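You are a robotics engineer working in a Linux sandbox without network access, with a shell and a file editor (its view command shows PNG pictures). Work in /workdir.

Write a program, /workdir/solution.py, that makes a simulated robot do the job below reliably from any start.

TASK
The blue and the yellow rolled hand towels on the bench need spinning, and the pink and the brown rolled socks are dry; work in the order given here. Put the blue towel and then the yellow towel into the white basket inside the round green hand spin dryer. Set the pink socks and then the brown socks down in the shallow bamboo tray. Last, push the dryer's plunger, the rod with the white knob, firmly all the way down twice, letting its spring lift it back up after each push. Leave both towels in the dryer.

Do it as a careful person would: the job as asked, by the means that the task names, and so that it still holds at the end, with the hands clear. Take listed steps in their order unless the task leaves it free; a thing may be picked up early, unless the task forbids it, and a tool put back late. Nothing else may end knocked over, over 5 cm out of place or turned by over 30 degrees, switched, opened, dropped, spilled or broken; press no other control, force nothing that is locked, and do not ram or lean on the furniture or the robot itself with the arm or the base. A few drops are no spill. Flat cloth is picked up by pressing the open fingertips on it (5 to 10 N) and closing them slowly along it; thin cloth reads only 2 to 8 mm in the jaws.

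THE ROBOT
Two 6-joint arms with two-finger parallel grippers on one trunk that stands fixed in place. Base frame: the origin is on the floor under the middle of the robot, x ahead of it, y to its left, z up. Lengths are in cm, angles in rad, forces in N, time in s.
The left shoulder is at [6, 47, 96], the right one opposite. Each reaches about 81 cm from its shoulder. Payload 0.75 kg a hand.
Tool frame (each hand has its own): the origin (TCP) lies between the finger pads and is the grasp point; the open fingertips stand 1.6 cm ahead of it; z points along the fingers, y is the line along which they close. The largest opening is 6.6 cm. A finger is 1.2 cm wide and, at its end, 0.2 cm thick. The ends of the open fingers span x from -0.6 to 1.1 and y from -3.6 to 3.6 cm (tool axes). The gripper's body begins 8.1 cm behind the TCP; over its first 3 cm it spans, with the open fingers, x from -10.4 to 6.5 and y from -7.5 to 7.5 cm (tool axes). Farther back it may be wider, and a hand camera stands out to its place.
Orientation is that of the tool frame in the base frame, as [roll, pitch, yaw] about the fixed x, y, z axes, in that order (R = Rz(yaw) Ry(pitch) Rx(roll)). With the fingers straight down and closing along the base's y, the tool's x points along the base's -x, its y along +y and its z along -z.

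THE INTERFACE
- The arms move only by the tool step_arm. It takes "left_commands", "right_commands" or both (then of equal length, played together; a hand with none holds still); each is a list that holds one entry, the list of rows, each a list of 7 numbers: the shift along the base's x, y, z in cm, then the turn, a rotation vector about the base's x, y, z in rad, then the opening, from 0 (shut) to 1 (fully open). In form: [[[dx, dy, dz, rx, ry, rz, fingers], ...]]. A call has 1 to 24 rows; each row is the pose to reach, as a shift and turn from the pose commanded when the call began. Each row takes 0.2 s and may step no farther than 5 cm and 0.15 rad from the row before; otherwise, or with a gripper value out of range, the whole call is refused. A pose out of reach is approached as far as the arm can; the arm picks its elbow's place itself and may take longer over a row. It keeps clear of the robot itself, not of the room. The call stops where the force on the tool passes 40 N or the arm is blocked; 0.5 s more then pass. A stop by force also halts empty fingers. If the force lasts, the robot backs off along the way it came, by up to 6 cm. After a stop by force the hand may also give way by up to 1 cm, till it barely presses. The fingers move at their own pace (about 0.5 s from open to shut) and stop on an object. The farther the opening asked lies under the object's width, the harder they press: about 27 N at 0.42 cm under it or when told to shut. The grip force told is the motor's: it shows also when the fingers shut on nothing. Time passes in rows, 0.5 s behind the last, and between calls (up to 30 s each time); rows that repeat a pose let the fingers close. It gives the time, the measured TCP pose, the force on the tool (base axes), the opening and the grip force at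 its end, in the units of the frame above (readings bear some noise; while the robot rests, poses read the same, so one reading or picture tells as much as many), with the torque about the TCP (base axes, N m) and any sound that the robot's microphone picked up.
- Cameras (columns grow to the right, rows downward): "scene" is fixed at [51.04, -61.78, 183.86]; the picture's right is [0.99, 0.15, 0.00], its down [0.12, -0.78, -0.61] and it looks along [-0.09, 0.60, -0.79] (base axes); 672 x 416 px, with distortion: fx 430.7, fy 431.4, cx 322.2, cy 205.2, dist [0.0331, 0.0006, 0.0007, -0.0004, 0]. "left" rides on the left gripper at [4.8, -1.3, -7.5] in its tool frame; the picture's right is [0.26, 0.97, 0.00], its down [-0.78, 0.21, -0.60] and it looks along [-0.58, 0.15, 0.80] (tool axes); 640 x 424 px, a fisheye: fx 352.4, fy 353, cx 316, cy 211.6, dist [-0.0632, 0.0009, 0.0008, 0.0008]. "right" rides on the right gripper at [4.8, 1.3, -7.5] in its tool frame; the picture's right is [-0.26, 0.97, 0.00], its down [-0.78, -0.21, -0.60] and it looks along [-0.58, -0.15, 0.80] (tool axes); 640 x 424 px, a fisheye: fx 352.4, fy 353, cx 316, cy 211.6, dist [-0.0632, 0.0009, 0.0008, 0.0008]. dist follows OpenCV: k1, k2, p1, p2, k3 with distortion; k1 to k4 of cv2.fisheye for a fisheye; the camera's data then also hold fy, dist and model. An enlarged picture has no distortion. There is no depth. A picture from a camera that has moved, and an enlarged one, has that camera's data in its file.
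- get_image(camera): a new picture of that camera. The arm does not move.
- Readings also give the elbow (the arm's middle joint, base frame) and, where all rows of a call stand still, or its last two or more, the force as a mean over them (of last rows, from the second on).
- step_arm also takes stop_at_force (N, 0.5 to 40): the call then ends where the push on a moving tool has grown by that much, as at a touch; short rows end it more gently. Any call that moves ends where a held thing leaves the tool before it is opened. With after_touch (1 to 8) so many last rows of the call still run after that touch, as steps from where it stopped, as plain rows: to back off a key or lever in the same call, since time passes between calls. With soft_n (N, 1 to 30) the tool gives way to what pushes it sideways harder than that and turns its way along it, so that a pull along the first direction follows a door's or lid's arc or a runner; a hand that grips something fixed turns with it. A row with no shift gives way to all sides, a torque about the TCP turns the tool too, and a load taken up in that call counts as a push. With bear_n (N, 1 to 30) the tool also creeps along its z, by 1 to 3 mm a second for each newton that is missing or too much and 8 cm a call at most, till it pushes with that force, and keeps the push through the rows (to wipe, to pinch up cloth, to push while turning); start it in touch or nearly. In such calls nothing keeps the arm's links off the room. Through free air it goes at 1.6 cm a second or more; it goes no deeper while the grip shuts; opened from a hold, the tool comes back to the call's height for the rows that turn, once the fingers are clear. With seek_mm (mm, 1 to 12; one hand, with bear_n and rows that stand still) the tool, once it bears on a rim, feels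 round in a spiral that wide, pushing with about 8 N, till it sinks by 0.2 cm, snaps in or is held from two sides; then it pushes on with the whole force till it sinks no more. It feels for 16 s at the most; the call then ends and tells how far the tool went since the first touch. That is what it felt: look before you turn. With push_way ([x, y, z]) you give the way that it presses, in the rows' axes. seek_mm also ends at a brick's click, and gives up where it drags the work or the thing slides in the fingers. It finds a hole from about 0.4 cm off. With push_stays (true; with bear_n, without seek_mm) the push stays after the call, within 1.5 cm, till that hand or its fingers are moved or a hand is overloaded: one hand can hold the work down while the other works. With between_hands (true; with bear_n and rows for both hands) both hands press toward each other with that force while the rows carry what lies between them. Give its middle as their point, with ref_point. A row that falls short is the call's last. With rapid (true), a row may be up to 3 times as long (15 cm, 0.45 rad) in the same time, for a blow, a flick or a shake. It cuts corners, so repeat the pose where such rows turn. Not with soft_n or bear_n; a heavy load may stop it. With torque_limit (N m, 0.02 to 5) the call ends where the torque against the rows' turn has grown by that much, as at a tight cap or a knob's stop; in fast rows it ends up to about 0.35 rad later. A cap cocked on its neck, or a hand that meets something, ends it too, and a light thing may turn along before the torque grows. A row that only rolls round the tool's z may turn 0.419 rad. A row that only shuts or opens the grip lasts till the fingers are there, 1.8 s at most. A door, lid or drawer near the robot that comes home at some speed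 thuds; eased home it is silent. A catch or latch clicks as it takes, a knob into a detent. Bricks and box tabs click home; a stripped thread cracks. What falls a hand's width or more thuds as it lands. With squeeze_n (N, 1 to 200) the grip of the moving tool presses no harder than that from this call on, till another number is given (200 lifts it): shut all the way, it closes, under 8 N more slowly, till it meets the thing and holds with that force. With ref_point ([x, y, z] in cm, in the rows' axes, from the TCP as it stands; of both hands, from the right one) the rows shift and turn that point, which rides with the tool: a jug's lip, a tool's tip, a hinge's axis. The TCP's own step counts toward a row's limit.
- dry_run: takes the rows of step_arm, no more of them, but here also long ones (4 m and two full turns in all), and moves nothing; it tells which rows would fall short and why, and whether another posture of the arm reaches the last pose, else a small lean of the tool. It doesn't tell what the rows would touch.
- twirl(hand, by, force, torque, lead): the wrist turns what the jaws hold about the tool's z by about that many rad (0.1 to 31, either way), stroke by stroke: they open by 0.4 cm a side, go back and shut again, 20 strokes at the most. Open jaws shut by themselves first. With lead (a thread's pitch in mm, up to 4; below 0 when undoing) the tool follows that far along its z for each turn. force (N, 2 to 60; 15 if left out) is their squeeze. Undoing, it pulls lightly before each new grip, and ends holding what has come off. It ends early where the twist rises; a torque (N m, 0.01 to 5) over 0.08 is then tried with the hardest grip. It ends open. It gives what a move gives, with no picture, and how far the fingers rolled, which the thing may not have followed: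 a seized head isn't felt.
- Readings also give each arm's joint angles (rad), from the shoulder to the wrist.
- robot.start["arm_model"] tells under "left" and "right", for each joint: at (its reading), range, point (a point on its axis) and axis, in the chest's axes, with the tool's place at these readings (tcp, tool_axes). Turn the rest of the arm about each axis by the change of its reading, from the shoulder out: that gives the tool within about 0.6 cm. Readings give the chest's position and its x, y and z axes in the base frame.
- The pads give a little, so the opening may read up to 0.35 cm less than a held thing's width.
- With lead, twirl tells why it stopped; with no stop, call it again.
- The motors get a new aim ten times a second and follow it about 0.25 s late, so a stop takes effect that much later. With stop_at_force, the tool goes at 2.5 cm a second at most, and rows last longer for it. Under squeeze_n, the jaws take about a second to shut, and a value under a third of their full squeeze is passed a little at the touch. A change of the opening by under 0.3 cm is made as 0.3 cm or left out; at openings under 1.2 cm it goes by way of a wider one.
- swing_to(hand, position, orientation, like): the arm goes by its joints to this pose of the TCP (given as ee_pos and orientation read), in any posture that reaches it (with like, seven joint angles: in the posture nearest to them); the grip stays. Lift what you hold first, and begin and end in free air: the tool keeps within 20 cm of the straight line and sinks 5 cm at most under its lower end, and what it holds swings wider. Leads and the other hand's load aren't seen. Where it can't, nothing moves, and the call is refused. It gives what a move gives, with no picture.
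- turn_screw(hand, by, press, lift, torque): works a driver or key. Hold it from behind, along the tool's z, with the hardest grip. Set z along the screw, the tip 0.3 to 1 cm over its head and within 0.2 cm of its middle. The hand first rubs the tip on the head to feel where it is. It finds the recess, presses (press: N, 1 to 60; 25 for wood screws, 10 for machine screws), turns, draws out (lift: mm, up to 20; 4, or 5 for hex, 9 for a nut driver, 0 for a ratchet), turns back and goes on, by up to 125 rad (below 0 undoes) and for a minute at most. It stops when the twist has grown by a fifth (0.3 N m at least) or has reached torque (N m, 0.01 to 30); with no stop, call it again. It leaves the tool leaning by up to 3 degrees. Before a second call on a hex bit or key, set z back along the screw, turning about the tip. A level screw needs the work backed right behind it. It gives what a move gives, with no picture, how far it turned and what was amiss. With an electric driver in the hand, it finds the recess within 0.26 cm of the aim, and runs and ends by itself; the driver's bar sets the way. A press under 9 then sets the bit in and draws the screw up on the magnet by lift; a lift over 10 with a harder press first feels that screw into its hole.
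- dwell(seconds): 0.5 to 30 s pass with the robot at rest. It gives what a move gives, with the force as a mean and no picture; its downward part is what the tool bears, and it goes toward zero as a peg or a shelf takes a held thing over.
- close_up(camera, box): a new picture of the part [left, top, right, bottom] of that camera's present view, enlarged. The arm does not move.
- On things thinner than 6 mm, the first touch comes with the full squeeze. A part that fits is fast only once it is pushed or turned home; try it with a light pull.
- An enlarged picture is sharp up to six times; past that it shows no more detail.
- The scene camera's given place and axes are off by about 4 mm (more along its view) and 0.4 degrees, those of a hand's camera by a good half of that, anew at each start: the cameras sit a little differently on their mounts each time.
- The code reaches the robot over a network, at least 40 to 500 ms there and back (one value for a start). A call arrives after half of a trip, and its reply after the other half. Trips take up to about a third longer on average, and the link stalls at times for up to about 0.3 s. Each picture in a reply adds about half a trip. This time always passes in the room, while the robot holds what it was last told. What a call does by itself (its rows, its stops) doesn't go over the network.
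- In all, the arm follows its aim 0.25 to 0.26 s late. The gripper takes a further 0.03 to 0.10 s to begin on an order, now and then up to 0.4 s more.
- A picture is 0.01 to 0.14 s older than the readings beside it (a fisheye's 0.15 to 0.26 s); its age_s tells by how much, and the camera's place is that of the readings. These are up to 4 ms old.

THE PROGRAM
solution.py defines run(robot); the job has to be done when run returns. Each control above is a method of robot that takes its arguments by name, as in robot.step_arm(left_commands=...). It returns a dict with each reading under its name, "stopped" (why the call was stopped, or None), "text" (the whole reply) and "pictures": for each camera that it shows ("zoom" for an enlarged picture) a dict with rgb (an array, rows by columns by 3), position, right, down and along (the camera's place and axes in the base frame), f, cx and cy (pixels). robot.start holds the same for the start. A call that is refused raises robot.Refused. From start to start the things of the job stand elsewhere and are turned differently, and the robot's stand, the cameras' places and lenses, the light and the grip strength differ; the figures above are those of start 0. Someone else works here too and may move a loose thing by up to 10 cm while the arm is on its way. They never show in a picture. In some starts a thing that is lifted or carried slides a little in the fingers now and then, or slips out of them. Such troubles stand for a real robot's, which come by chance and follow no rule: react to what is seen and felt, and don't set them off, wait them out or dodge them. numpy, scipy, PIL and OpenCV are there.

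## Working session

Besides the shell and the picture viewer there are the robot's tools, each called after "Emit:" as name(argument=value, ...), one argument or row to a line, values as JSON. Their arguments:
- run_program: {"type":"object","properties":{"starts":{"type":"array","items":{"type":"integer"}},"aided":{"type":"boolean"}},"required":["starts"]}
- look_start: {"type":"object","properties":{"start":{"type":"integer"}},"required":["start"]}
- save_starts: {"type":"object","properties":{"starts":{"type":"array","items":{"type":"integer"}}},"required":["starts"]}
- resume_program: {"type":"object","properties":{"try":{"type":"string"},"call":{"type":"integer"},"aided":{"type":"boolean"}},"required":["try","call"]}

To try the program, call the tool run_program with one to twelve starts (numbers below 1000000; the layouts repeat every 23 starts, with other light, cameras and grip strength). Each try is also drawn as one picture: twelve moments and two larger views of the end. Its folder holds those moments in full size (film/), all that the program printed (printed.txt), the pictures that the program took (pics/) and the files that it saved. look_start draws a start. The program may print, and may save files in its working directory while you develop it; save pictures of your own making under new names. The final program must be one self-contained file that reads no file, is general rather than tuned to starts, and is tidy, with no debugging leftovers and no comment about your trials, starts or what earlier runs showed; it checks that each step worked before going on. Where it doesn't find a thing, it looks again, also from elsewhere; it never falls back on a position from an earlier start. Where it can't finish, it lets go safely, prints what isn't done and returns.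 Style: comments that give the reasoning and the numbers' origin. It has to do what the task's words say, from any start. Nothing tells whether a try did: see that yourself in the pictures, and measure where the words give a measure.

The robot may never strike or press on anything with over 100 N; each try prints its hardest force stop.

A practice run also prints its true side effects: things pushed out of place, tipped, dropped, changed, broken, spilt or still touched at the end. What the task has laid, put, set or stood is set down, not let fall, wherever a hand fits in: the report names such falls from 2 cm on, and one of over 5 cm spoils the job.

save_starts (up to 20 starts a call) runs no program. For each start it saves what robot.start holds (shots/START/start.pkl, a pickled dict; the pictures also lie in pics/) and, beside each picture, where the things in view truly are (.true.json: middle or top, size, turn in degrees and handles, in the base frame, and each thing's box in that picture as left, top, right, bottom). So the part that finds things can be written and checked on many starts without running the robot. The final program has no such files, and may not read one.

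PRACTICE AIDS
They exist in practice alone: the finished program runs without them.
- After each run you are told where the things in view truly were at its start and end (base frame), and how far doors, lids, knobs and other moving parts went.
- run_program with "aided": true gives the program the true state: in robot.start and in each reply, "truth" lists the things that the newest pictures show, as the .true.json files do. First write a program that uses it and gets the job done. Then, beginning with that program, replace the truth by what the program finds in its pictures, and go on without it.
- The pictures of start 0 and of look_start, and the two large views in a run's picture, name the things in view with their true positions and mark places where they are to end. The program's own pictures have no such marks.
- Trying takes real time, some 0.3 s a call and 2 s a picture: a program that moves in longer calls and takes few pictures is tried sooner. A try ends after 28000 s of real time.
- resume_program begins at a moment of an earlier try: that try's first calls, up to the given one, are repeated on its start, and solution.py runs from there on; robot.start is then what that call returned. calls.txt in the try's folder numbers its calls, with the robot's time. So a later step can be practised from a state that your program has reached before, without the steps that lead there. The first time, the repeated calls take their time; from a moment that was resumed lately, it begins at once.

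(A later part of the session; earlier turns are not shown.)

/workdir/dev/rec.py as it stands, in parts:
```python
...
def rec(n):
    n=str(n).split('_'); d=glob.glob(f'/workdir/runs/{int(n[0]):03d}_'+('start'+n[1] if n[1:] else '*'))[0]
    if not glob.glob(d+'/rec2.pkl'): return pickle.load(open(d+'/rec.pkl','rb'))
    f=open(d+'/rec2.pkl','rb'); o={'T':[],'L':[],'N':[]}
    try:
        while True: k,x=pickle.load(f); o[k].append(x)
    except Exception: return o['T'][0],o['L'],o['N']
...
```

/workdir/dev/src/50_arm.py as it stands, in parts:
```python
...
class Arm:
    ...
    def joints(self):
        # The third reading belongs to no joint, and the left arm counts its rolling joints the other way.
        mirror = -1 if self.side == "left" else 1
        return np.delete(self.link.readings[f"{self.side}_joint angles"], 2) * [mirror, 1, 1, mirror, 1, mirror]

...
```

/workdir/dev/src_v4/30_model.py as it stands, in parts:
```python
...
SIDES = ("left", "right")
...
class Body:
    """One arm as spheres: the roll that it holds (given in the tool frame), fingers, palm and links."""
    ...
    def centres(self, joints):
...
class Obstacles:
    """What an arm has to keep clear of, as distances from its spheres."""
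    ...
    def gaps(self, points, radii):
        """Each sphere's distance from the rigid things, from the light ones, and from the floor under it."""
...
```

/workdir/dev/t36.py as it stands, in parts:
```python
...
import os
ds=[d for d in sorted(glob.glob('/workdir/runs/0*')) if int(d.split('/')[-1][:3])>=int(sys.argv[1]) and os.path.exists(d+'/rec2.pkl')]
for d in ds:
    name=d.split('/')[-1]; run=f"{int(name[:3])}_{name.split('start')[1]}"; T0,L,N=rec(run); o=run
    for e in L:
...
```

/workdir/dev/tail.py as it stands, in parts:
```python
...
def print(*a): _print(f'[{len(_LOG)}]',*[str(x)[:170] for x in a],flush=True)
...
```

```bash
cd /workdir/dev; cat src/30_model.py src/40_plan.py; cat tail.py build.sh rec.py r.py tr.py
```

```text
# ---------------------------------------------------------------- the arms' geometry

SIDES = ("left", "right")
OPENING, FINGERTIP = 6.6, 1.6
CAMERA = {"left": np.array([4.8, -1.3, -7.5]), "right": np.array([4.8, 1.3, -7.5])}      # in the tool frame
# Link lengths and joint ranges as robot.start["arm_model"] gives them. The upper arm is cranked
# by CRANK, so the elbow is straight at that angle; it is kept 0.22 rad short of straight.
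SHOULDER = {"left": np.array([6.0, 47.0, 96.0]), "right": np.array([6.0, -47.0, 96.0])}
UPPER_ARM, FOREARM, WRIST_TO_TCP, CRANK = 30.59, 30.0, 19.97, 0.196
JOINT_LOW = np.array([-2.0, -1.2, CRANK + 0.22, -2.6, 0.25, -2.95])     # joint 5: clear of the wrist's singularity
JOINT_HIGH = np.array([2.0, 1.17, 2.6, 2.6, 2.12, 2.95])


def forward(side, joints):
    """The TCP, the tool's axes, the wrist and the elbow, for an array of joint angles."""
    q = np.moveaxis(np.asarray(joints, float), -1, 0)
    waist = about(2, q[0])
    elbow = SHOULDER[side] + UPPER_ARM * (waist @ about(1, q[1] + CRANK))[..., 2]
    forearm = waist @ about(1, q[1] + q[2]) @ about(2, q[3])
    wrist = elbow + FOREARM * forearm[..., 2]
    axes = forearm @ about(1, q[4]) @ about(2, q[5])
    return wrist + WRIST_TO_TCP * axes[..., 2], axes, wrist, elbow


def inverse(side, position, axes):
    """Joint angles with the elbow up, and by how much (cm, or tenths of a rad) the pose is beyond the arm."""
    wrist = position - WRIST_TO_TCP * axes[..., 2] - SHOULDER[side]
    span = np.linalg.norm(wrist, axis=-1)
    bend = np.arccos(np.clip((span ** 2 - UPPER_ARM ** 2 - FOREARM ** 2) / (2 * UPPER_ARM * FOREARM), -1, 1))
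    waist = bearing(wrist)
    shoulder = (np.arccos(wrist[..., 2] / span) - CRANK
                - np.arctan2(FOREARM * np.sin(bend), UPPER_ARM + FOREARM * np.cos(bend)))
    rest = np.swapaxes(about(2, waist) @ about(1, shoulder + bend + CRANK), -1, -2) @ axes
    joints = np.stack([waist, shoulder, bend + CRANK, np.arctan2(rest[..., 1, 2], rest[..., 0, 2]),
                       np.arccos(np.clip(rest[..., 2, 2], -1, 1)),
                       np.arctan2(rest[..., 2, 1], -rest[..., 2, 0])], -1)
    beyond = np.abs(joints - np.clip(joints, JOINT_LOW, JOINT_HIGH)).sum(-1)
    return joints, 10 * beyond + np.maximum(span - UPPER_ARM - FOREARM, 0)


def finger_spheres(width):
    """Spheres (x, y, z, radius in the tool frame) that cover both fingers, measured from their outline."""
    one = np.array([[0.25, 0.1, 1.15, 0.5], [0.2, 0.3, 0.0, 0.8], [0.1, 0.5, -1.4, 1.1],
                    [-0.8, 0.8, -3.2, 1.1], [0.8, 0.8, -3.2, 1.1], [-1.6, 1.0, -5.3, 1.3], [1.6, 1.0, -5.3, 1.3]])
    one[:, 1] += width / 2
    return np.concatenate([one, one * [1, -1, 1, 1]])


def palm_spheres(side):
    """The same for the rail, the motors, the camera block (at -x) and the fisheye (at +x)."""
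    rail = [[0, y, -8.2, 2.0] for y in (-6.0, -3.5, 3.5, 6.0)]
    return np.array(rail + [[0, 0, -9.8, 3.4], [0, 0, -12.5, 3.6], [0, 0, -15.5, 4.0],
                            [-4.8, 0, -12.0, 1.8], [-8.6, -0.9, -11.6, 2.5], [-8.6, 0.9, -11.6, 2.5],
                            [5.3, 1.4 if side == "right" else -1.4, -8.2, 1.4]])


class Body:
    """One arm as spheres: the roll that it holds (given in the tool frame), fingers, palm and links."""

    FOREARM_RADII = np.array([3.6, 3.5, 3.6, 4.0, 3.8, 3.2, 3.0, 3.0, 3.4, 4.0])    # from the wrist back

    def __init__(self, arm, width, load=None):
        self.side, self.shift, self.twist, self.easy_bend = arm.side, arm.shift, arm.twist, arm.easy_bend
        held = np.zeros((0, 4)) if load is None else np.insert(
            roll_spheres(load.centre, load.axis, load.radius, load.half), 3, load.radius, axis=1)
        hand = np.concatenate([held, finger_spheres(width), palm_spheres(arm.side)])
        self.local = hand[:, :3]
        self.radii = np.concatenate([hand[:, 3], self.FOREARM_RADII, [3.5, 3.5]]).astype(np.float32)
        # 0 for the roll, 1 for the fingers, 2 for the rest.
        self.part = np.searchsorted([len(held), len(held) + 14], np.arange(len(self.radii)), "right")

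    def joints_for(self, position, axes):
        return inverse(self.side, position - self.shift, self.twist.T @ axes)

    def centres(self, joints):
        tcp, axes, _, elbow = forward(self.side, joints)
        tcp, axes, elbow = (tcp + self.shift)[..., None, :], self.twist @ axes, (elbow + self.shift)[..., None, :]
        wrist = tcp - WRIST_TO_TCP * axes[..., None, :, 2]
        return np.concatenate([
            tcp + self.local @ np.swapaxes(axes, -1, -2),
            wrist + (elbow - wrist) * np.linspace(0, 1, len(self.FOREARM_RADII))[:, None],
            elbow + (SHOULDER[self.side] - elbow) * np.array([[0.2], [0.4]])], -2).astype(np.float32)

    def crowding(self, joints, obstacles, room):
        """A cost for having less than the wanted `room`, and for folding the arm onto itself."""
        centres = self.centres(joints)
        # The camera block stands 8.4 cm ahead of the wrist and 8.6 cm beside the tool's axis.
        bend, roll = joints[..., 4], joints[..., 5]
        block_to_forearm = np.sqrt(np.maximum(
            8.4 ** 2 + 8.6 ** 2 - np.maximum(-8.4 * np.cos(bend) - 8.6 * np.sin(bend) * np.cos(roll), 0) ** 2, 0))
        hand_to_waist = np.linalg.norm((centres[..., :len(self.local), :] - SHOULDER[self.side])[..., :2], axis=-1)
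        return (sum(lack(gaps, wanted[self.part], weight)
                    for gaps, wanted, weight in zip(obstacles.gaps(centres, self.radii), room, (1, 2, 4)))
                + 3 * np.maximum(7.5 - block_to_forearm, 0) ** 2 + np.maximum(16 - hand_to_waist.min(-1), 0) ** 2)

    def cost_at(self, position, axes, obstacles, room):
        joints, excess = self.joints_for(position, axes)
        straightness = np.maximum(self.easy_bend - joints[..., 2], 0)
        return 30 * excess + 10 * straightness ** 2 + self.crowding(joints, obstacles, room)


def roll_spheres(centre, axis, radius, half):
    """The centres of five spheres of the roll's own radius."""
    return centre[..., None, :] + axis[..., None, :] * (half - radius / 2) * np.linspace(-1, 1, 5)[:, None]


def sphere_distance(points, centres, radii):
    """Each point's distance from the nearest of these spheres."""
    squares = ((points ** 2).sum(-1)[..., None] + (centres ** 2).sum(-1)[..., None, :]
               - 2 * points @ np.swapaxes(centres, -1, -2))
    return (np.sqrt(np.maximum(squares, 0)) - radii).min(-1)


def lack(gaps, wanted, weight):
    """The cost of the worst gap: mild for a tight one, steep for an overlap."""
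    return weight * np.maximum(wanted - gaps, 0).max(-1) ** 2 + 15 * np.maximum(np.minimum(wanted, 0) - gaps, 0).max(-1)


class Obstacles:
    """What an arm has to keep clear of, as distances from its spheres."""

    def __init__(self, tub, plunger_bearing, tray, rolls, other_arm=None, knob=True):
        self.tub, self.tray, self.rolls, self.other_arm, self.knob = tub[:2], tray, rolls, other_arm, knob
        self.outward = heading(plunger_bearing)[:2]
        # The appliances stand behind the things of the job, so nothing reaches far past these.
        self.back = max([tub[0] + TUB_RADIUS, tray[0] + TRAY_HALF[1]] + [r.centre[0] for r in rolls]) + 12

    def gaps(self, points, radii):
        """Each sphere's distance from the rigid things, from the light ones, and from the floor under it."""
        x, y, z = points[..., 0] - self.tub[0], points[..., 1] - self.tub[1], points[..., 2]
        r = np.hypot(x, y)
        taper = (BASKET_RADIUS - BASKET_FLOOR_RADIUS) / (BASKET_TOP - BASKET_FLOOR)
        inner = BASKET_FLOOR_RADIUS + taper * (np.minimum(z, BASKET_TOP) - BASKET_FLOOR) - 0.2
        rigid = np.minimum(corner_distance(np.maximum(inner - r, r - TUB_RADIUS), z - BASKET_TOP),
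                           corner_distance(np.abs(r - TUB_RADIUS + 0.3) - 0.3, z - TUB_TOP))
        along, across = x * self.outward[0] + y * self.outward[1], y * self.outward[0] - x * self.outward[1]
        from_rod = np.hypot(along - PLUNGER_OFFSET, across)
        rigid = np.minimum(rigid, corner_distance(from_rod - 1.3 * HOUSING_HALF, z - HOUSING_TOP))
        if self.knob:
            rigid = np.minimum(rigid, corner_distance(from_rod - KNOB_RADIUS, z - KNOB_TOP))
        # The drain spout stands 4.4 cm out of the tub's foot, opposite the plunger.
        spout = corner_distance(np.hypot(along + 15, across) - 2.3, z - BENCH_Z - 4)
        rigid = np.minimum(rigid, self.back - points[..., 0])
        if self.other_arm is not None:
            rigid = np.minimum(rigid, sphere_distance(points, *self.other_arm))
        in_tray = np.abs((points[..., :2] - self.tray[:2]) @ about(2, self.tray[2])[:2, :2]) - TRAY_HALF
        from_edge = corner_distance(in_tray[..., 0], in_tray[..., 1])
        light = np.minimum(spout, corner_distance(np.abs(from_edge + 0.3) - 0.3, z - TRAY_TOP))
        for roll in self.rolls:
            light = np.minimum(light, roll.distance(points))
        floor = np.where(r < TUB_RADIUS, BASKET_FLOOR, np.where(from_edge < 0, TRAY_FLOOR, BENCH_Z))
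        return rigid - radii, light - radii, z - floor - radii


# ---------------------------------------------------------------- planning

# The room wanted from rigid things, light things and the floor (rows) for the held roll, the fingers
# and the rest of the arm (columns). The soft arm stops within 1 cm of its aim and trails by 2 cm on the way.
WORKING_ROOM = np.array([[1.2, 1.2, 3.0], [1.5, 1.0, 1.5], [-9.0, 0.5, 2.0]], np.float32)
GRASPING_ROOM = np.array([[1.2, 1.2, 3.0], [1.5, 1.0, 1.5], [-9.0, 0.4, 1.2]], np.float32)
HOVERING_ROOM = np.array([[2.5, 3.0, 3.0], [2.5, 2.5, 3.0], [3.0, 3.0, 3.0]], np.float32)
TRAVELLING_ROOM = np.array([[3.5, 4.0, 4.0], [3.0, 3.0, 3.0], [3.0, 3.0, 3.0]], np.float32)
LOOKING_ROOM = np.array([[7.0] * 3, [8.0] * 3, [15.0] * 3], np.float32)
HOPELESS = 30.0         # a plan's cost from which it is out of reach or runs into something
RELAY_COST = 4.0        # laying a roll down on the way is worth avoiding at the price of a slightly awkward grasp
PRODDING_WIDTH = 1.5    # the fingers' gap for pushing with both tips; the jaws are slow to set under 1.2 cm
RANDOM = np.random.default_rng(0)


def minimise(cost, bounds, near=None, count=4000):
    """A random search that narrows around its best samples; `cost` takes one array for each variable.
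    With `near`, an earlier plan is only adjusted."""
    low, high = np.array(bounds, float).T
    size = high - low
    if near is None:
        # A third of the samples are drawn toward the middle of the bounds, where the plain solutions lie.
        pull = np.minimum(RANDOM.uniform(0, 3, (count, 1)), 1)
        samples = (low + high) / 2 + pull * size * RANDOM.uniform(-0.5, 0.5, (count, len(low)))
    else:
        samples = np.clip(near + size * 0.04 * RANDOM.normal(size=(300, len(low))), low, high)
        samples[0] = near

    def costs_of(values):
        return cost(*values.T) + (0 if near is None else 30 * (((values - near) / size) ** 2).sum(1))

    costs = costs_of(samples)
    for spread in 0.1 * 0.68 ** np.arange(0 if near is None else 3, 9):
        best = np.argsort(costs)[:16]
        fresh = np.clip(np.repeat(samples[best], 20, 0) + size * spread * RANDOM.normal(size=(320, len(low))), low, high)
        samples, costs = np.concatenate([samples[best], fresh]), np.concatenate([costs[best], costs_of(fresh)])
    return samples[costs.argmin()], costs.min()


def beyond(value, limit):
    return np.maximum(np.abs(value) - limit, 0)


def drawn_back(position, axes, distance):
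    return position - np.asarray(distance)[..., None] * axes[..., 2], axes


class Hold(namedtuple("Hold", "offset rise pitch")):
    """How a roll sits in the fingers: the TCP's offset along its axis and rise above it, and the tool's pitch."""

    def tool_pose(self, centre, frame, lean):
        """The TCP and axes for a roll that runs along the frame's x, with the hand leaning about the roll."""
        frame = frame @ about(0, np.pi + lean)
        offset, rise = np.asarray(self.offset)[..., None], np.asarray(self.rise)[..., None]
        return centre + offset * frame[..., 0] - rise * frame[..., 2], frame @ about(1, self.pitch)

    def load(self, colour):
        """The roll in the tool frame."""
        back = about(1, -self.pitch)
        return Cylinder(back @ [-self.offset, 0, self.rise], back[:, 0], *ROLL_SIZE[colour])


def plan_view(arm, target, tub, obstacles, tried=()):
    """A pose from which the hand's camera looks steeply at a point, from none of the directions tried."""
    body = arm.body()

    def sight(azimuth, slant):
        return about(2, azimuth) @ about(1, np.pi - slant)

    def pose(azimuth, slant, spin, distance):
        # The fingers leave the picture free around the line 0.45 rad from the tool's z.
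        frame = sight(azimuth, slant)
        axes = frame @ about(2, spin) @ about(1, 0.45)
        return target - np.asarray(distance)[..., None] * frame[..., 2] - axes @ CAMERA[arm.side], axes

    def cost(azimuth, slant, spin, distance):
        position, axes = pose(azimuth, slant, spin, distance)
        rays = sight(azimuth, slant)[..., 2]
        total = body.cost_at(position, axes, obstacles, LOOKING_ROOM) + 3 * slant ** 2 + ((distance - 34) / 8) ** 2
        total += 0.3 * ((body.joints_for(position, axes)[0] - arm.joints) ** 2).sum(1)
        if tub.distance(target) > 0:
            behind_tub = tub.distance(target - rays[:, None] * np.arange(8, 40, 4)[:, None]).min(1)
            total += 0.2 * np.maximum(7 - behind_tub, 0) ** 2
            spacing = 0.6
        else:
            # The tub's rim hides the near part of the basket's floor unless the view is almost straight down.
            at_rim = target + rays * (TUB_TOP - target[2]) / rays[:, 2:] - tub.centre
            total += 0.25 * beyond(np.hypot(at_rim[:, 0], at_rim[:, 1]), 3) ** 2
            spacing = 0.25
        return total + sum(12 * np.maximum(1 - np.linalg.norm(rays - ray, axis=1) / spacing, 0) for ray in tried)

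    values, total = minimise(cost, [(-3.5, 3.5), (0, 1.1), (-3.5, 3.5), (26, 55)])
    return SimpleNamespace(cost=total, pose=pose(*values), ray=sight(*values[:2])[:, 2])


class Grasping:
    """Ways to grasp a lying roll that runs along the bearing `way`."""

    def __init__(self, arm, radius, obstacles):
        self.body, self.obstacles, self.slack = Body(arm, OPENING), obstacles, OPENING / 2 - radius - 0.25

    def poses(self, centre, way, skew, lean, offset, rise, pitch):
        """The poses with the roll squeezed, with the open fingers round it, and over it.

        A leaning hand keeps its lower finger close to the roll, since the bench leaves that finger no other room.
        """
        position, axes = Hold(0, rise, pitch).tool_pose(centre + np.asarray(offset)[..., None] * heading(way),
                                                        about(2, way + skew), lean)
        aside = self.slack * np.clip((np.abs(lean) - 0.25) / 0.4, 0, 1) * np.sign(axes[..., 2, 1])
< truncated lines 265-280 >
...                      [(-0.45, 0.45), (-0.8, 0.8), (-reach, reach), (0, 1.0), (-1.3, 1.3)], near)
    shut, pose, hover = grasping.poses(roll.centre, way, *values)
    hold = Hold(*values[2:])
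    clear = roll.radius / max(np.cos(hold.pitch), 0.6) + FINGERTIP + 0.8 - hold.rise
    # Fingertips that hardly get past the roll's axis squeeze it out.
    shallow = FINGERTIP - hold.rise < 0.75 or total > 8
    return SimpleNamespace(cost=total, values=values, way=way, hold=hold, shallow=shallow,
                           shut=shut, pose=pose, poised=drawn_back(*pose, clear), hover=hover)


def plan_rake(arm, roll, obstacles, near=None):
    """How nearly shut fingers can reach over a far roll, dent its top and draw it toward the arm."""
    body = Body(arm, PRODDING_WIDTH)
    across = np.cross(roll.axis, UP)
    outward = across * np.sign(across @ (roll.centre - SHOULDER[arm.side]))

    def poses(skew, tilt, spin, offset, over, height, stroke):
        axes = about(2, bearing(-outward) + skew) @ about(0, np.pi) @ about(1, -tilt) @ about(2, spin)
        tip = roll.centre + np.stack([offset, over, height], -1) @ [roll.axis, outward, UP]
        start, end = (drawn_back(p, axes, FINGERTIP) for p in (tip, tip - np.multiply.outer(stroke, outward)))
        return drawn_back(*start, 10), (start[0] + UP * 3, axes), start, end

    def cost(skew, tilt, spin, offset, over, height, stroke):
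        hover, above, start, end = poses(skew, tilt, spin, offset, over, height, stroke)
        gaps = roll.distance(body.centres(body.joints_for(*start)[0])) - body.radii
        drawn = roll.centre - np.multiply.outer(stroke, outward)
        rigid, light, _ = obstacles.gaps(roll_spheres(drawn, roll.axis, roll.radius, roll.half), roll.radius)
        return (sum(body.cost_at(*pose, obstacles, GRASPING_ROOM) for pose in (hover, above, start, end)) / 2
                + 20 * (gaps[:, body.part == 1].min(1) + 0.7) ** 2 + lack(gaps[:, body.part == 2], 1.0, 4)
                + lack(rigid, 4.0, 1) + lack(light, 2.0, 2)
                + 2 * height + np.maximum(3 - over, 0) + 0.3 * offset ** 2 + 2 * skew ** 2 + spin ** 2 + 0.5 * (10 - stroke))

    values, total = minimise(cost, [(-1.2, 1.2), (0.2, 1.3), (-1.2, 1.2), (-3.5, 3.5), (1.0, 5.0), (0, 2.5), (3, 10)], near)
    hover, above, start, end = poses(*values)
    return SimpleNamespace(cost=total, values=values, hover=hover, above=above, start=start, end=end)


def release_width(colour):
    """Wide enough to free the roll; a wider hand has less room in the basket."""
    return min(2 * ROLL_SIZE[colour][0] + 1.0, OPENING)


class Laying:
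    """Ways to lay a held roll down at (x, y) from a point of a floor.

    The pitch may differ somewhat from the hold's: the roll pivots in the soft pinch as its lower end lands.
    """

    def __init__(self, arm, colour, hold, origin, obstacles):
        self.body, self.hold, self.obstacles = Body(arm, release_width(colour)), hold, obstacles
        self.radius, self.half = ROLL_SIZE[colour]
        self.origin = origin + UP * self.radius

    def centre(self, x, y):
        return self.origin + np.stack([x, y, 0 * x], -1)

    def poses(self, x, y, yaw, lean, pitch):
        position, axes = self.hold._replace(pitch=pitch).tool_pose(self.centre(x, y) + UP * 0.3, about(2, yaw), lean)
        return (position, axes), (position + UP * 4, axes)

    def cost(self, x, y, yaw, lean, pitch):
        down, above = self.poses(x, y, yaw, lean, pitch)
        rigid, light, _ = self.obstacles.gaps(roll_spheres(self.centre(x, y), heading(yaw), self.radius, self.half),
                                              self.radius)
        pivoting = pitch - self.hold.pitch
        return (self.body.cost_at(*down, self.obstacles, WORKING_ROOM) + 30 * self.body.joints_for(*above)[1]
                + lack(rigid, 1.2, 1) + lack(light, 1.5, 2) + 2 * lean ** 2 + 5 * pivoting ** 2 + 30 * beyond(pivoting, 0.45))

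    def best(self, cost, reach, further_bounds, near, count):
        """The plan of least `cost`, which takes the five variables above and further ones."""
        values, total = minimise(cost, [(-reach, reach), (-reach, reach), (-3.5, 3.5), (-0.6, 0.6), (-1.0, 1.0),
                                        *further_bounds], near, count)
        down, above = self.poses(*values[:5])
        return SimpleNamespace(cost=total, values=values, pose=down, above=above,
                               roll=Cylinder(self.centre(*values[:2]), heading(values[2]), self.radius, self.half))


def plan_release(arm, colour, hold, site, obstacles, near=None):
    """Where and how to lay a held roll down within a site; the first of a pair leaves a place beside it."""
    laying = Laying(arm, colour, hold, site.middle, obstacles)

    def cost(x, y, yaw, lean, pitch, next_lean):
        total = laying.cost(x, y, yaw, lean, pitch)
        if site.empty:
            across = y * np.cos(yaw) - x * np.sin(yaw)
            beside = laying.cost(x + 2 * across * np.sin(yaw), y - 2 * across * np.cos(yaw), yaw, next_lean, pitch)
            total = (total + beside) / 2 + 4 * np.maximum(laying.radius + 1.1 - np.abs(across), 0) ** 2
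        return total + 0.02 * (x ** 2 + y ** 2)

    return laying.best(cost, site.reach, [(-0.6, 0.6)], near, 4000)


def plan_relay(giver, taker, colour, hold, site, obstacles, near=None):
    """Where on the bench one hand can lay a held roll down so that the `taker` gets a good grasp on it."""
    laying = Laying(giver, colour, hold, site.middle, obstacles)
    grasping = Grasping(taker, laying.radius, obstacles)

    def cost(x, y, yaw, lean, pitch, flip, taker_lean, offset, taker_pitch):
        centre = laying.centre(x, y)
        total = (laying.cost(x, y, yaw, lean, pitch)
                 + grasping.cost(centre, yaw + np.pi * (flip > 0), 0, taker_lean, offset, 0.2, taker_pitch))
        # The roll may land a little off, and a steeply pitched hand has little room in the basket.
        light = obstacles.gaps(roll_spheres(centre, heading(yaw), laying.radius, laying.half), laying.radius)[1]
        return total + lack(light, 3.0, 0.5) + 6 * beyond(taker_pitch, 0.5) ** 2

    return laying.best(cost, site.reach, [(-1, 1), (-0.6, 0.6), (-3, 3), (-1.0, 1.0)], near, 12000)


def plan_entry(arm, release, height, obstacles):
    """A pose at about this height over the place of release, turned as little from it as the reach allows."""
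    body = arm.body()

    def pose(x, y, z, rx, ry):
        return (np.stack([x, y, z], -1) + [*release.pose[0][:2], height],
                about(0, rx) @ about(1, ry) @ release.pose[1])

    def cost(x, y, z, rx, ry):
        return (body.cost_at(*pose(x, y, z, rx, ry), obstacles, HOVERING_ROOM)
                + 0.05 * (x ** 2 + y ** 2) + 0.2 * z ** 2 + 5 * (rx ** 2 + ry ** 2))

    return pose(*minimise(cost, [(-8, 8), (-8, 8), (-2, 5), (-0.9, 0.9), (-0.9, 0.9)], count=1000)[0])


def plan_push(arm, knob_top, obstacles):
    """The tool's axes for pushing the knob down with both fingertips, which have to be level for that."""
    body = Body(arm, PRODDING_WIDTH)

    def axes_for(yaw, pitch):
        return about(2, yaw) @ about(0, np.pi) @ about(1, pitch)

    def cost(yaw, pitch):
        axes = axes_for(yaw, pitch)
        total = sum(body.cost_at(*drawn_back(knob_top + UP * height, axes, FINGERTIP), obstacles, WORKING_ROOM)
                    for height in (5, -PLUNGER_TRAVEL))
        joints = body.joints_for(*drawn_back(knob_top, axes, FINGERTIP))[0]
        return total + 6 * pitch ** 2 + 0.1 * ((joints - arm.joints) ** 2).sum(1)

    values, total = minimise(cost, [(-3.5, 3.5), (-0.9, 0.9)], count=1000)
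    return SimpleNamespace(cost=total, axes=axes_for(*values))


def plan_route(body, start, goal, obstacles):
    """Joint angles along a short curve that keeps clear of things, and the deepest overlap on it.

    The curve is the straight one in the joints, bent at its first and its last third.
    """
    def curve(bends, count):
        t = np.linspace(0, 1, count)[:, None]
        return np.clip(start + (goal - start) * t + 6.75 * t * (1 - t) * (
            bends[..., None, :6] * (1 - t) + bends[..., None, 6:] * t),
            np.minimum(JOINT_LOW, start), np.maximum(JOINT_HIGH, start))

    def cost(*bends, count=16):
        joints = curve(np.stack(bends, -1), count)
        lengths = (np.linalg.norm(np.diff(forward(body.side, joints)[0], axis=1), axis=-1)
                   + 5 * np.linalg.norm(np.diff(joints, axis=1), axis=-1))
        crowding = body.crowding(joints, obstacles, TRAVELLING_ROOM)
        return (lengths * (0.25 + (crowding[:, 1:] + crowding[:, :-1]) / 2)).sum(1) + 3 * np.square(bends).sum(0)

    bends = np.zeros(12)
    if body.crowding(curve(bends, 30), obstacles, TRAVELLING_ROOM).max() > 0.3:
        limits = np.array([0.3, 0.5, 0.6, 0.4, 0.6, 0.4] * 2)
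        # The search samples each curve coarsely, so its result has to hold up on finer samples.
        options = np.linspace(0, 1, 5)[:, None] * minimise(cost, np.stack([-limits, limits], 1), count=1000)[0]
        bends = options[cost(*options.T, count=60).argmin()]
    joints = curve(bends, 60)
    gaps = np.min(obstacles.gaps(body.centres(joints), body.radii), axis=(0, 2))
    return joints, max(min(gaps[0], gaps[-1], 0) - gaps.min(), 0)



# ---- DEV RECORDER
import pickle as _pk, time as _tm, traceback as _tb
_LOG=[]; _J=[None]
def _save(kind,x):
    with open('rec2.pkl','ab') as f: _pk.dump((kind,x),f)
_call=Link.call
def _rec(self,control,**a):
    r=_call(self,control,**a); j=_J[0]
    e=dict(control=control,args=a if control!='step_arm' else {k:(len(v[0]) if 'commands' in k else v) for k,v in a.items()},n=len(_LOG)+1,
           stack=[f.name for f in _tb.extract_stack()[:-1] if f.name not in('send','follow','persist','work','run','<module>','_run','call')][-5:],
           readings={k:v for k,v in self.readings.items() if k not in('pictures','text','truth','arm_model')},truth=r.get('truth'),stopped=r['stopped'])
    if 'pictures' in r and r['pictures']:
        k,p=next(iter(r['pictures'].items())); p=dict(p); p['png']=cv2.imencode('.png',p.pop('rgb'))[1]; e['pic']=p
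    if j: e['state']=dict(arms=[dict(shift=x.shift,twist=x.twist,aim=x.aim,colour=x.colour,hold=x.hold and tuple(x.hold),pose=x.pose) for x in j.arms],
        rolls={c:(x.centre,x.axis) for c,x in j.bench.rolls.items()},unsure=set(j.bench.unsure),tub=j.bench.tub and j.bench.tub.centre,tray=j.bench.tray,plunger=j.bench.plunger_bearing)
    _LOG.append(e); _save('L',e); return r
Link.call=_rec
_init=Job.__init__
def _i(self,robot): _init(self,robot); _J[0]=self
Job.__init__=_i
_NOTES=[]
def _note(name,f):
    def g(*a,**k):
        r=f(*a,**k); _NOTES.append((len(_LOG),name,{k:v for k,v in vars(r).items() if k not in('roll','hold')}|({'hold':tuple(r.hold)} if hasattr(r,'hold') else {}))); _save('N',_NOTES[-1]); return r
    return g
plan_rake,plan_grasp,plan_release,plan_relay,plan_push,plan_view=[_note(f.__name__,f) for f in (plan_rake,plan_grasp,plan_release,plan_relay,plan_push,plan_view)]
_print=print
def print(*a): _print(f'[{len(_LOG)}]',*[str(x)[:170] for x in a],flush=True)
_run=run
def run(robot):
    _save('T',robot.start.get('truth')); _run(robot)
#!/bin/bash
cd /workdir/dev; cat src/*.py > ../solution.py; [ "$1" = dev ] && cat tail.py >> ../solution.py; python3 -c "import ast;ast.parse(open('../solution.py').read())"; wc -l ../solution.py
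from load import *
import sys
def rec(n):
    n=str(n).split('_'); d=glob.glob(f'/workdir/runs/{int(n[0]):03d}_'+('start'+n[1] if n[1:] else '*'))[0]
    if not glob.glob(d+'/rec2.pkl'): return pickle.load(open(d+'/rec.pkl','rb'))
    f=open(d+'/rec2.pkl','rb'); o={'T':[],'L':[],'N':[]}
    try:
        while True: k,x=pickle.load(f); o[k].append(x)
    except Exception: return o['T'][0],o['L'],o['N']
def pic(e):
    p=dict(e['pic']); p['rgb']=cv2.imdecode(p['png'],1); return p
def look_of(L,n,after=True):
    e=L[n-1]; s=L[min(n,len(L)-1) if after else n-1]['state']; p=Picture(pic(e)); cam=e['args']['camera']
    if cam in SIDES:
        A=s['arms'][SIDES.index(cam)]; r=e['readings']; pos=np.array(r[cam+'_ee_pos']); p.hide_fingers(pos,Rotation.from_euler('xyz',r[cam+'_orientation']).as_matrix(),r[cam+'_width']); p.shift(pos,A['shift'],Rotation.from_matrix(A['twist']).as_rotvec())
    return p,s
def dpic(d):
    p=Picture(pic(d)); cam=d['cam']
    if cam in SIDES:
        A=d['state']['arms'][SIDES.index(cam)]; r=d['readings']; pos=np.array(r[cam+'_ee_pos']); p.hide_fingers(pos,Rotation.from_euler('xyz',r[cam+'_orientation']).as_matrix(),r[cam+'_width']); p.shift(pos,A['shift'],Rotation.from_matrix(A['twist']).as_rotvec())
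    return p
from rec import *
T0,L,N=rec(sys.argv[1]); a,b=(int(sys.argv[2]),int(sys.argv[3])) if len(sys.argv)>2 else (0,9999)
f=lambda v,d=1:' '.join(f'{x:.{d}f}' for x in v)
for k,e in enumerate(L):
    if not a<=e['n']<=b: continue
    r=e['readings']; s=e.get('state'); o=f"{e['n']} {r['t']:.0f}s {'/'.join(e['stack'][-3:])}"
    nx=L[min(k+1,len(L)-1)]['state']
    if e['control']=='step_arm':
        sd='left' if 'left_commands' in e['args'] else 'right'; i=SIDES.index(sd)
        o+=f" {sd[0]}x{e['args'][sd+'_commands']} at {f(s['arms'][i]['pose'][0])} w{r[sd+'_width']:.1f} F {f(r[sd+'_wrist_force'],0)}"+(' STOP' if e['stopped'] else '')
    elif e['args'].get('camera') in SIDES:
        i=SIDES.index(e['args']['camera']); A=nx['arms'][i]
        o+=f" {e['args']['camera'][0]} shift {f(A['shift'])} twist {f(np.degrees(Rotation.from_matrix(A['twist']).as_rotvec()))}"
    if e['control']!='step_arm':
        for c,(p,ax) in nx['rolls'].items():
            if c not in s['rolls'] or np.linalg.norm(p-s['rolls'][c][0])>.05 : o+=f" {c[:2]}({f(p[:2])})"
        if nx['unsure']!=s['unsure']: o+=' unsure='+','.join(c[:2] for c in nx['unsure'])
        if nx['tray'] is not None and (s['tray'] is None or (nx['tray']!=s['tray']).any()): o+=f" tray({f(nx['tray'],2)})"
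        if nx['tub'] is not None and (s['tub'] is None or (nx['tub']!=s['tub']).any()): o+=f" tub({f(nx['tub'][:2])})"
    print(o)
    for n,name,v in N:
        if n==e['n'] and len(sys.argv)>4: print('     ',name,f"c{v['cost']:.1f}",f(v['values'],2) if 'values' in v else '', 'pos '+f(v['pose'][0]) if 'pose' in v else '')
# tr.py RUN a b : true places of rolls, tray, plunger per call (only when changed)
from rec import *
T0,L,N=rec(sys.argv[1]); a,b=int(sys.argv[2]),int(sys.argv[3]); last=None
for e in L:
    if not a<=e['n']<=b or not e['truth']: continue
    o=[]
    for t in e['truth']:
        if t['name'].startswith('rolled'): o.append(t['name'][7:11]+' '+' '.join(f'{x:.1f}' for x in t['centre']))
        if t['name']=='bamboo tray' and 'top' in t: o.append('tray '+' '.join(f'{x:.1f}' for x in t['top'][:2]))
        if 'spinner' in t['name']: o.append(t['name'][-6:]+f" {t['now']:.1f}")
    if o!=last: print(e['n'],f"{e['readings']['t']:.1f}",' | '.join(o))
    last=o
```

```bash
cd /workdir/dev; python r.py 17_79 | grep -n "" | sed -n '1,0p'; python r.py 17_79 0 999 v | awk '/pump|push_down|find_knob|plan_push/' | head -50; python tr.py 17_79 100 999 | tail -22 | sed 's/.*| *\(tray\)/\1/' | cut -c1-200
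```

```text
1:1 0s survey/pictures/scene_picture unsure=ye,br,pi,bl tray(66.60 19.40 1.57) tub(52.7 -31.3)
115 216s pump/glance/scene_picture
      plan_push c455.0  
      plan_push c4.6  
119 228s find_knob/look/hand_picture r shift -0.8 -0.8 0.0 twist -2.5 -0.7 2.4 bl(54.9 -28.3) ye(51.2 -34.8) pi(68.6 24.2) br(66.3 14.9)
120 234s pump/push_down/set_fingers rx1 at 52.2 -14.8 113.3 w1.5 F -6 -6 -4
121 235s push_down/settle_at/move_to rx4 at 52.2 -14.9 110.3 w1.5 F 13 10 4
122 238s pump/push_down/press_down rx15 at 52.0 -15.0 105.6 w1.5 F 14 10 20
123 239s pump/push_down/press_down rx2 at 52.0 -15.1 105.1 w1.5 F 10 9 22
124 240s pump/push_down/press_down rx2 at 52.0 -15.1 104.3 w1.5 F 9 7 23
125 241s pump/push_down/press_down rx2 at 52.0 -15.0 103.6 w1.5 F 5 5 24
126 242s pump/push_down/press_down rx2 at 52.1 -15.0 103.4 w1.5 F 4 8 36
127 243s pump/push_down/press_down rx2 at 52.0 -14.8 105.5 w1.5 F -9 -7 8 STOP
128 246s pump/settle_at/move_to rx9 at 52.1 -14.7 112.1 w1.5 F -20 -15 -13
129 247s pump/settle_at/move_to rx4 at 52.1 -14.8 113.9 w1.5 F 2 1 -6
130 248s _run_code/pump/set_fingers rx1 at 52.1 -14.9 114.1 w6.6 F 15 12 6
131 248s find_knob/look/hand_picture r shift -0.7 -0.7 0.0 twist -2.1 -0.7 2.6 bl(56.0 -27.7) ye(50.6 -35.6) pi(68.7 24.5) br(66.3 15.1)
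132 253s pump/push_down/set_fingers rx1 at 52.1 -14.9 114.6 w1.6 F 8 6 3
133 254s push_down/settle_at/move_to rx5 at 52.0 -14.8 109.4 w1.6 F 20 15 10
134 255s push_down/settle_at/move_to rx2 at 52.1 -14.6 110.2 w1.6 F 1 2 -5
135 258s pump/push_down/press_down rx14 at 52.0 -14.7 105.8 w1.6 F 11 10 19
136 259s pump/push_down/press_down rx2 at 52.0 -14.7 105.3 w1.6 F 8 10 20
137 260s pump/push_down/press_down rx2 at 52.0 -14.8 104.5 w1.6 F 7 7 22
138 261s pump/push_down/press_down rx2 at 52.0 -14.8 103.7 w1.6 F 4 6 25
139 262s pump/push_down/press_down rx2 at 52.0 -14.8 103.4 w1.6 F 6 9 34
140 263s pump/push_down/press_down rx2 at 51.9 -14.6 103.0 w1.6 F -0 4 31
141 264s pump/push_down/press_down rx4 at 52.0 -14.6 105.2 w1.6 F -9 -6 10 STOP
142 267s pump/settle_at/move_to rx10 at 52.1 -14.6 111.5 w1.6 F -20 -14 -13
143 268s pump/settle_at/move_to rx4 at 52.2 -15.0 113.8 w1.6 F -1 -0 -8
144 270s _run_code/pump/set_fingers rx1 at 52.2 -15.0 114.0 w6.6 F -1 -0 -8
145 270s find_knob/look/hand_picture r shift -0.6 -0.8 0.0 twist -2.0 -0.7 2.7 pi(68.7 24.6) br(66.4 15.2)
tray 67.0 20.0 | sock 66.7 15.4 88.3 | lunger 5.0 | basket 8800.8
tray 67.0 20.0 | sock 66.7 15.4 88.3 | lunger 5.8 | basket 10751.8
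tray 67.0 20.0 | sock 66.7 15.4 88.3 | lunger 5.9 | basket 12563.7
tray 67.0 20.0 | sock 66.7 15.4 88.3 | lunger 3.8 | basket 13981.8
tray 67.0 20.0 | sock 66.7 15.4 88.3 | lunger -0.0 | basket 15999.3
tray 67.0 20.0 | sock 66.7 15.4 88.3 | lunger -0.0 | basket 16529.6
tray 67.0 20.0 | sock 66.7 15.4 88.3 | lunger -0.0 | basket 16763.4
tray 67.0 20.0 | sock 66.7 15.4 88.3 | lunger -0.0 | basket 16770.0
tray 67.0 20.0 | sock 66.7 15.4 88.3 | lunger -0.0 | basket 16868.5
tray 67.0 20.0 | sock 66.7 15.4 88.3 | lunger 3.6 | basket 21071.3
tray 67.0 20.0 | sock 66.7 15.4 88.3 | lunger 4.2 | basket 23150.2
tray 67.0 20.0 | sock 66.7 15.4 88.3 | lunger 4.8 | basket 25149.3
tray 67.0 20.0 | sock 66.7 15.4 88.3 | lunger 5.7 | basket 27179.1
tray 67.0 20.0 | sock 66.7 15.4 88.3 | lunger 6.0 | basket 29180.1
tray 67.0 20.0 | sock 66.7 15.4 88.3 | lunger 6.3 | basket 30938.7
tray 67.0 20.0 | sock 66.7 15.4 88.3 | lunger 4.3 | basket 33325.4
tray 67.0 20.0 | sock 66.7 15.4 88.3 | lunger -0.0 | basket 36445.2
tray 67.0 20.0 | sock 66.7 15.4 88.3 | lunger -0.0 | basket 37242.4
tray 67.0 20.0 | sock 66.7 15.4 88.3 | lunger -0.0 | basket 37632.8
tray 67.0 20.0 | sock 66.7 15.4 88.3 | lunger -0.0 | basket 37645.0
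tray 67.0 20.0 | sock 66.7 15.4 88.3 | lunger -0.0 | basket 37855.4
tray 67.0 20.0 | sock 66.7 15.4 88.3 | lunger -0.0 | basket 37926.2
```

```bash
cd /workdir/runs/017_start79; ls; ls film; cat printed.txt | tail; tail -40 calls.txt | cut -c1-200
```

```text
calls.txt
film
film.png
pics
printed.txt
rec2.pkl
solution.py
00_0s.png
01_18s.png
02_36s.png
03_54s.png
04_78s.png
05_99s.png
06_122s.png
07_145s.png
08_175s.png
09_207s.png
10_247s.png
11_275s.png
[9] deliver blue: the blue roll lies otherwise than planned
[147] Done.
108 206.9 s step_arm
109 208.3 s step_arm
110 210.2 s step_arm
111 211.7 s step_arm
112 215.6 s step_arm
113 215.7 s get_image
114 216.8 s close_up
115 217.7 s close_up
116 221.7 s step_arm
117 224.7 s step_arm
118 227.9 s step_arm
119 228.1 s get_image
120 233.5 s step_arm
121 234.8 s step_arm
122 238.4 s step_arm
123 239.4 s step_arm
124 240.4 s step_arm
125 241.3 s step_arm
126 242.3 s step_arm
127 243.3 s step_arm
128 245.7 s step_arm
129 247.0 s step_arm
130 248.2 s step_arm
131 248.2 s get_image
132 252.6 s step_arm
133 254.1 s step_arm
134 255.1 s step_arm
135 258.4 s step_arm
136 259.4 s step_arm
137 260.3 s step_arm
138 261.3 s step_arm
139 262.2 s step_arm
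140 263.2 s step_arm
141 264.5 s step_arm
142 267.0 s step_arm
143 268.4 s step_arm
144 269.6 s step_arm
145 269.6 s get_image
146 270.9 s close_up
147 274.6 s step_arm
```

View /workdir/runs/017_start79/film/10_247s.png

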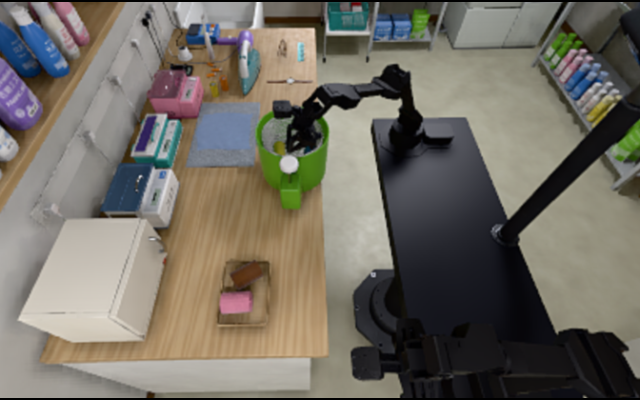

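```bash
cd /workdir/dev; cat > t37.py <<'EOF'
# t37.py FIRST : geometry of the deepest push pose per run
from rec import *
import os
ds=[d for d in sorted(glob.glob('/workdir/runs/0*')) if int(d.split('/')[-1][:3])>=int(sys.argv[1]) and os.path.exists(d+'/rec2.pkl')]
f=lambda v,d=1:' '.join(f'{x:.{d}f}' for x in v)
for d in ds:
    name=d.split('/')[-1]; run=f"{int(name[:3])}_{name.split('start')[1]}"; T0,L,N=rec(run)
    P=[e for e in L if e['stack'][-1]=='press_down' and not e['stopped']]
    if not P: continue
    sd='left' if 'left_commands' in P[0]['args'] else 'right'; i=SIDES.index(sd)
    e=min(P,key=lambda e:e['readings'][sd+'_ee_pos'][2]); s=e['state']; pos,ax=s['arms'][i]['pose']
    arm=SimpleNamespace(side=sd,shift=s['arms'][i]['shift'],twist=s['arms'][i]['twist'],easy_bend=.9)
    j=np.delete(e['readings'][sd+'_joint angles'],2)*([-1,1,1,-1,1,-1] if sd=='left' else 1)
    b=Body(arm,1.5); ob=Obstacles(s['tub'],s['plunger'],s['tray'],[],None,False)
    g=ob.gaps(b.centres(j),b.radii)[0]; k=g.argmin()
    c=[v['cost'] for n,nm,v in N if nm=='plan_push']
    mx=max(t['now'] for x in P for t in x['truth'] if 'plunger' in t['name']) if e['truth'] else -1
    tr=[t['now'] for t in e['truth'] if 'plunger' in t['name']] if e['truth'] else [0]
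    print(run,sd[0],f"cost {min(c):.1f} bearing {np.degrees(s['plunger']):.0f} z_ax {f(ax[:,2],2)} y_z {ax[2,1]:.2f} gap {g[k]:.1f} sphere {k} | fingers {g[:14].min():.1f} palm {g[14:25].min():.1f} arm {g[25:].min():.1f} | read {109.1-pos[2]:.1f} true {tr[0]:.1f} max {mx:.1f}")
EOF
python t37.py 12
```

```text
12_20 r cost 0.1 bearing 90 z_ax 0.05 0.00 -1.00 y_z -0.04 gap 0.6 sphere 11 | fingers 0.6 palm 3.7 arm 13.8 | read 6.9 true 7.0 max 7.0
13_0 r cost 0.9 bearing 269 z_ax 0.38 0.20 -0.91 y_z -0.02 gap 1.9 sphere 3 | fingers 1.9 palm 3.2 arm 14.6 | read 6.5 true 7.0 max 7.0
13_10 r cost 3.2 bearing 86 z_ax 0.57 0.14 -0.81 y_z 0.05 gap 0.1 sphere 13 | fingers 0.1 palm 1.6 arm 10.6 | read 7.0 true 7.0 max 7.0
13_11 r cost 0.2 bearing 270 z_ax 0.18 0.15 -0.97 y_z -0.01 gap 1.6 sphere 3 | fingers 1.6 palm 3.8 arm 14.9 | read 6.4 true 7.0 max 7.0
13_13 r cost 0.1 bearing 269 z_ax 0.10 0.09 -0.99 y_z -0.04 gap 2.0 sphere 3 | fingers 2.0 palm 4.4 arm 14.9 | read 6.4 true 6.9 max 6.9
13_16 r cost 0.9 bearing 271 z_ax 0.38 0.21 -0.90 y_z -0.01 gap 1.8 sphere 3 | fingers 1.8 palm 2.9 arm 14.3 | read 6.8 true 7.0 max 7.0
13_17 r cost 0.7 bearing 275 z_ax 0.33 0.14 -0.93 y_z 0.01 gap 1.7 sphere 3 | fingers 1.7 palm 3.5 arm 14.5 | read 6.3 true 7.0 max 7.0
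14_21 l cost 0.6 bearing 85 z_ax 0.20 -0.25 -0.95 y_z -0.01 gap 2.6 sphere 10 | fingers 2.6 palm 4.6 arm 15.7 | read 6.3 true 7.0 max 7.0
14_22 r cost 0.2 bearing 270 z_ax 0.19 0.10 -0.98 y_z -0.03 gap 2.0 sphere 3 | fingers 2.0 palm 3.8 arm 14.9 | read 6.3 true 7.0 max 7.0
14_24 r cost 0.3 bearing 271 z_ax 0.21 0.11 -0.97 y_z -0.01 gap 1.8 sphere 3 | fingers 1.8 palm 3.6 arm 14.7 | read 6.5 true 7.0 max 7.0
14_25 r cost 0.1 bearing 269 z_ax 0.08 0.05 -1.00 y_z -0.04 gap 1.8 sphere 3 | fingers 1.8 palm 4.0 arm 14.6 | read 6.5 true 7.0 max 7.0
14_26 r cost 0.2 bearing 275 z_ax 0.15 0.10 -0.98 y_z -0.05 gap 1.7 sphere 3 | fingers 1.7 palm 3.5 arm 14.5 | read 6.7 true 7.0 max 7.0
14_29 r cost 0.1 bearing 271 z_ax 0.09 0.05 -1.00 y_z -0.05 gap 2.0 sphere 3 | fingers 2.0 palm 3.9 arm 14.5 | read 6.7 true 7.0 max 7.0
14_30 r cost 0.1 bearing 270 z_ax 0.12 0.06 -0.99 y_z -0.07 gap 1.3 sphere 3 | fingers 1.3 palm 3.3 arm 14.2 | read 6.8 true 7.0 max 7.0
14_32 r cost 0.1 bearing 269 z_ax 0.07 0.00 -1.00 y_z 0.00 gap 0.8 sphere 4 | fingers 0.8 palm 3.5 arm 14.0 | read 6.8 true 7.0 max 7.0
14_35 r cost 0.1 bearing 271 z_ax 0.10 0.07 -0.99 y_z -0.05 gap 1.6 sphere 3 | fingers 1.6 palm 3.4 arm 14.0 | read 7.2 true 7.0 max 7.0
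15_35 r cost 0.1 bearing 271 z_ax 0.09 0.06 -0.99 y_z -0.04 gap 1.5 sphere 3 | fingers 1.5 palm 3.3 arm 13.9 | read 7.2 true 7.0 max 7.0
15_50 r cost 0.1 bearing 271 z_ax 0.09 0.06 -0.99 y_z -0.04 gap 2.1 sphere 3 | fingers 2.1 palm 3.9 arm 14.5 | read 6.8 true 7.0 max 7.0
15_51 r cost 0.1 bearing 271 z_ax 0.05 0.03 -1.00 y_z 0.06 gap 0.5 sphere 4 | fingers 0.5 palm 3.4 arm 13.5 | read 7.3 true 7.0 max 7.0
15_53 r cost 0.1 bearing 271 z_ax 0.11 0.01 -0.99 y_z 0.01 gap 1.3 sphere 4 | fingers 1.3 palm 3.8 arm 14.3 | read 6.5 true 7.0 max 7.0
15_54 r cost 0.1 bearing 270 z_ax 0.10 0.05 -0.99 y_z -0.06 gap 2.1 sphere 3 | fingers 2.1 palm 3.8 arm 14.5 | read 6.8 true 7.0 max 7.0
15_60 r cost 0.1 bearing 270 z_ax 0.06 -0.01 -1.00 y_z -0.01 gap 1.3 sphere 3 | fingers 1.3 palm 3.3 arm 13.8 | read 7.0 true 7.0 max 7.0
15_61 r cost 0.1 bearing 269 z_ax 0.03 0.03 -1.00 y_z 0.05 gap 1.0 sphere 4 | fingers 1.0 palm 3.5 arm 13.8 | read 7.2 true 7.0 max 7.0
15_64 r cost 0.1 bearing 271 z_ax 0.12 0.08 -0.99 y_z -0.06 gap 1.6 sphere 3 | fingers 1.6 palm 3.7 arm 14.3 | read 6.9 true 7.0 max 7.0
15_65 r cost 0.1 bearing 271 z_ax 0.11 0.07 -0.99 y_z -0.05 gap 1.9 sphere 3 | fingers 1.9 palm 3.9 arm 14.6 | read 6.7 true 7.0 max 7.0
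16_70 r cost 0.4 bearing 270 z_ax 0.24 0.09 -0.97 y_z -0.02 gap 1.6 sphere 3 | fingers 1.6 palm 2.9 arm 14.0 | read 7.0 true 7.0 max 7.0
16_71 r cost 0.1 bearing 270 z_ax 0.09 0.06 -0.99 y_z -0.04 gap 1.9 sphere 3 | fingers 1.9 palm 3.7 arm 14.3 | read 6.9 true 7.0 max 7.0
16_72 r cost 0.1 bearing 274 z_ax 0.11 0.08 -0.99 y_z -0.05 gap 1.1 sphere 3 | fingers 1.1 palm 3.5 arm 14.3 | read 6.7 true 7.0 max 7.0
16_73 r cost 0.1 bearing 269 z_ax 0.10 0.06 -0.99 y_z -0.05 gap 2.1 sphere 3 | fingers 2.1 palm 4.0 arm 14.6 | read 6.6 true 6.8 max 6.9
16_74 r cost 0.1 bearing 270 z_ax 0.05 0.02 -1.00 y_z 0.05 gap 1.3 sphere 4 | fingers 1.3 palm 3.8 arm 14.0 | read 7.0 true 7.0 max 7.0
16_75 r cost 0.1 bearing 270 z_ax 0.10 0.05 -0.99 y_z -0.05 gap 1.6 sphere 3 | fingers 1.6 palm 3.6 arm 14.2 | read 6.9 true 7.0 max 7.0
16_77 r cost 0.1 bearing 271 z_ax 0.07 0.05 -1.00 y_z -0.03 gap 1.5 sphere 3 | fingers 1.5 palm 3.5 arm 14.0 | read 7.1 true 7.0 max 7.0
16_78 r cost 0.1 bearing 272 z_ax 0.09 -0.00 -1.00 y_z -0.00 gap 0.8 sphere 4 | fingers 0.8 palm 3.5 arm 14.0 | read 6.8 true 6.8 max 6.9
16_89 r cost 0.1 bearing 90 z_ax 0.06 0.04 -1.00 y_z -0.05 gap 0.7 sphere 11 | fingers 0.7 palm 3.5 arm 13.5 | read 7.0 true 7.0 max 7.0
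17_73 r cost 0.1 bearing 271 z_ax 0.11 0.06 -0.99 y_z -0.06 gap 2.2 sphere 3 | fingers 2.2 palm 4.8 arm 15.5 | read 5.6 true 5.8 max 5.8
17_76 r cost 0.1 bearing 271 z_ax 0.09 0.02 -1.00 y_z 0.08 gap 1.2 sphere 11 | fingers 1.2 palm 4.1 arm 13.8 | read 6.9 true 7.0 max 7.0
17_79 r cost 4.6 bearing 88 z_ax 0.61 0.20 -0.77 y_z 0.06 gap 0.4 sphere 13 | fingers 0.4 palm 2.1 arm 10.6 | read 6.1 true 6.3 max 6.3
17_80 r cost 0.3 bearing 271 z_ax 0.22 0.14 -0.97 y_z -0.02 gap 1.9 sphere 3 | fingers 1.9 palm 3.8 arm 15.0 | read 6.3 true 6.7 max 6.7
17_81 r cost 0.1 bearing 270 z_ax 0.07 0.04 -1.00 y_z -0.04 gap 1.6 sphere 3 | fingers 1.6 palm 3.5 arm 14.1 | read 7.0 true 7.0 max 7.0
17_82 r cost 0.1 bearing 270 z_ax 0.10 0.09 -0.99 y_z -0.03 gap 2.3 sphere 3 | fingers 2.3 palm 4.0 arm 14.6 | read 6.9 true 7.0 max 7.0
17_83 r cost 0.1 bearing 271 z_ax 0.09 -0.00 -1.00 y_z -0.00 gap 1.1 sphere 2 | fingers 1.1 palm 4.7 arm 15.1 | read 5.6 true 5.6 max 5.6
17_84 r cost 0.1 bearing 271 z_ax 0.04 0.02 -1.00 y_z 0.05 gap 1.0 sphere 4 | fingers 1.0 palm 3.8 arm 14.0 | read 6.9 true 7.0 max 7.0
17_85 r cost 2.0 bearing 269 z_ax 0.53 0.29 -0.79 y_z 0.00 gap 2.5 sphere 7 | fingers 2.5 palm 2.7 arm 14.2 | read 7.5 true 7.0 max 7.0
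17_86 r cost 0.6 bearing 271 z_ax 0.41 0.24 -0.88 y_z -0.01 gap 2.7 sphere 3 | fingers 2.7 palm 3.4 arm 14.9 | read 6.7 true 7.0 max 7.0
17_87 r cost 0.1 bearing 269 z_ax 0.15 0.10 -0.98 y_z -0.03 gap 2.0 sphere 3 | fingers 2.0 palm 3.5 arm 14.5 | read 7.0 true 7.0 max 7.0
17_88 r cost 0.1 bearing 272 z_ax 0.12 0.08 -0.99 y_z -0.06 gap 2.2 sphere 3 | fingers 2.2 palm 4.7 arm 15.4 | read 5.8 true 6.0 max 6.0
```

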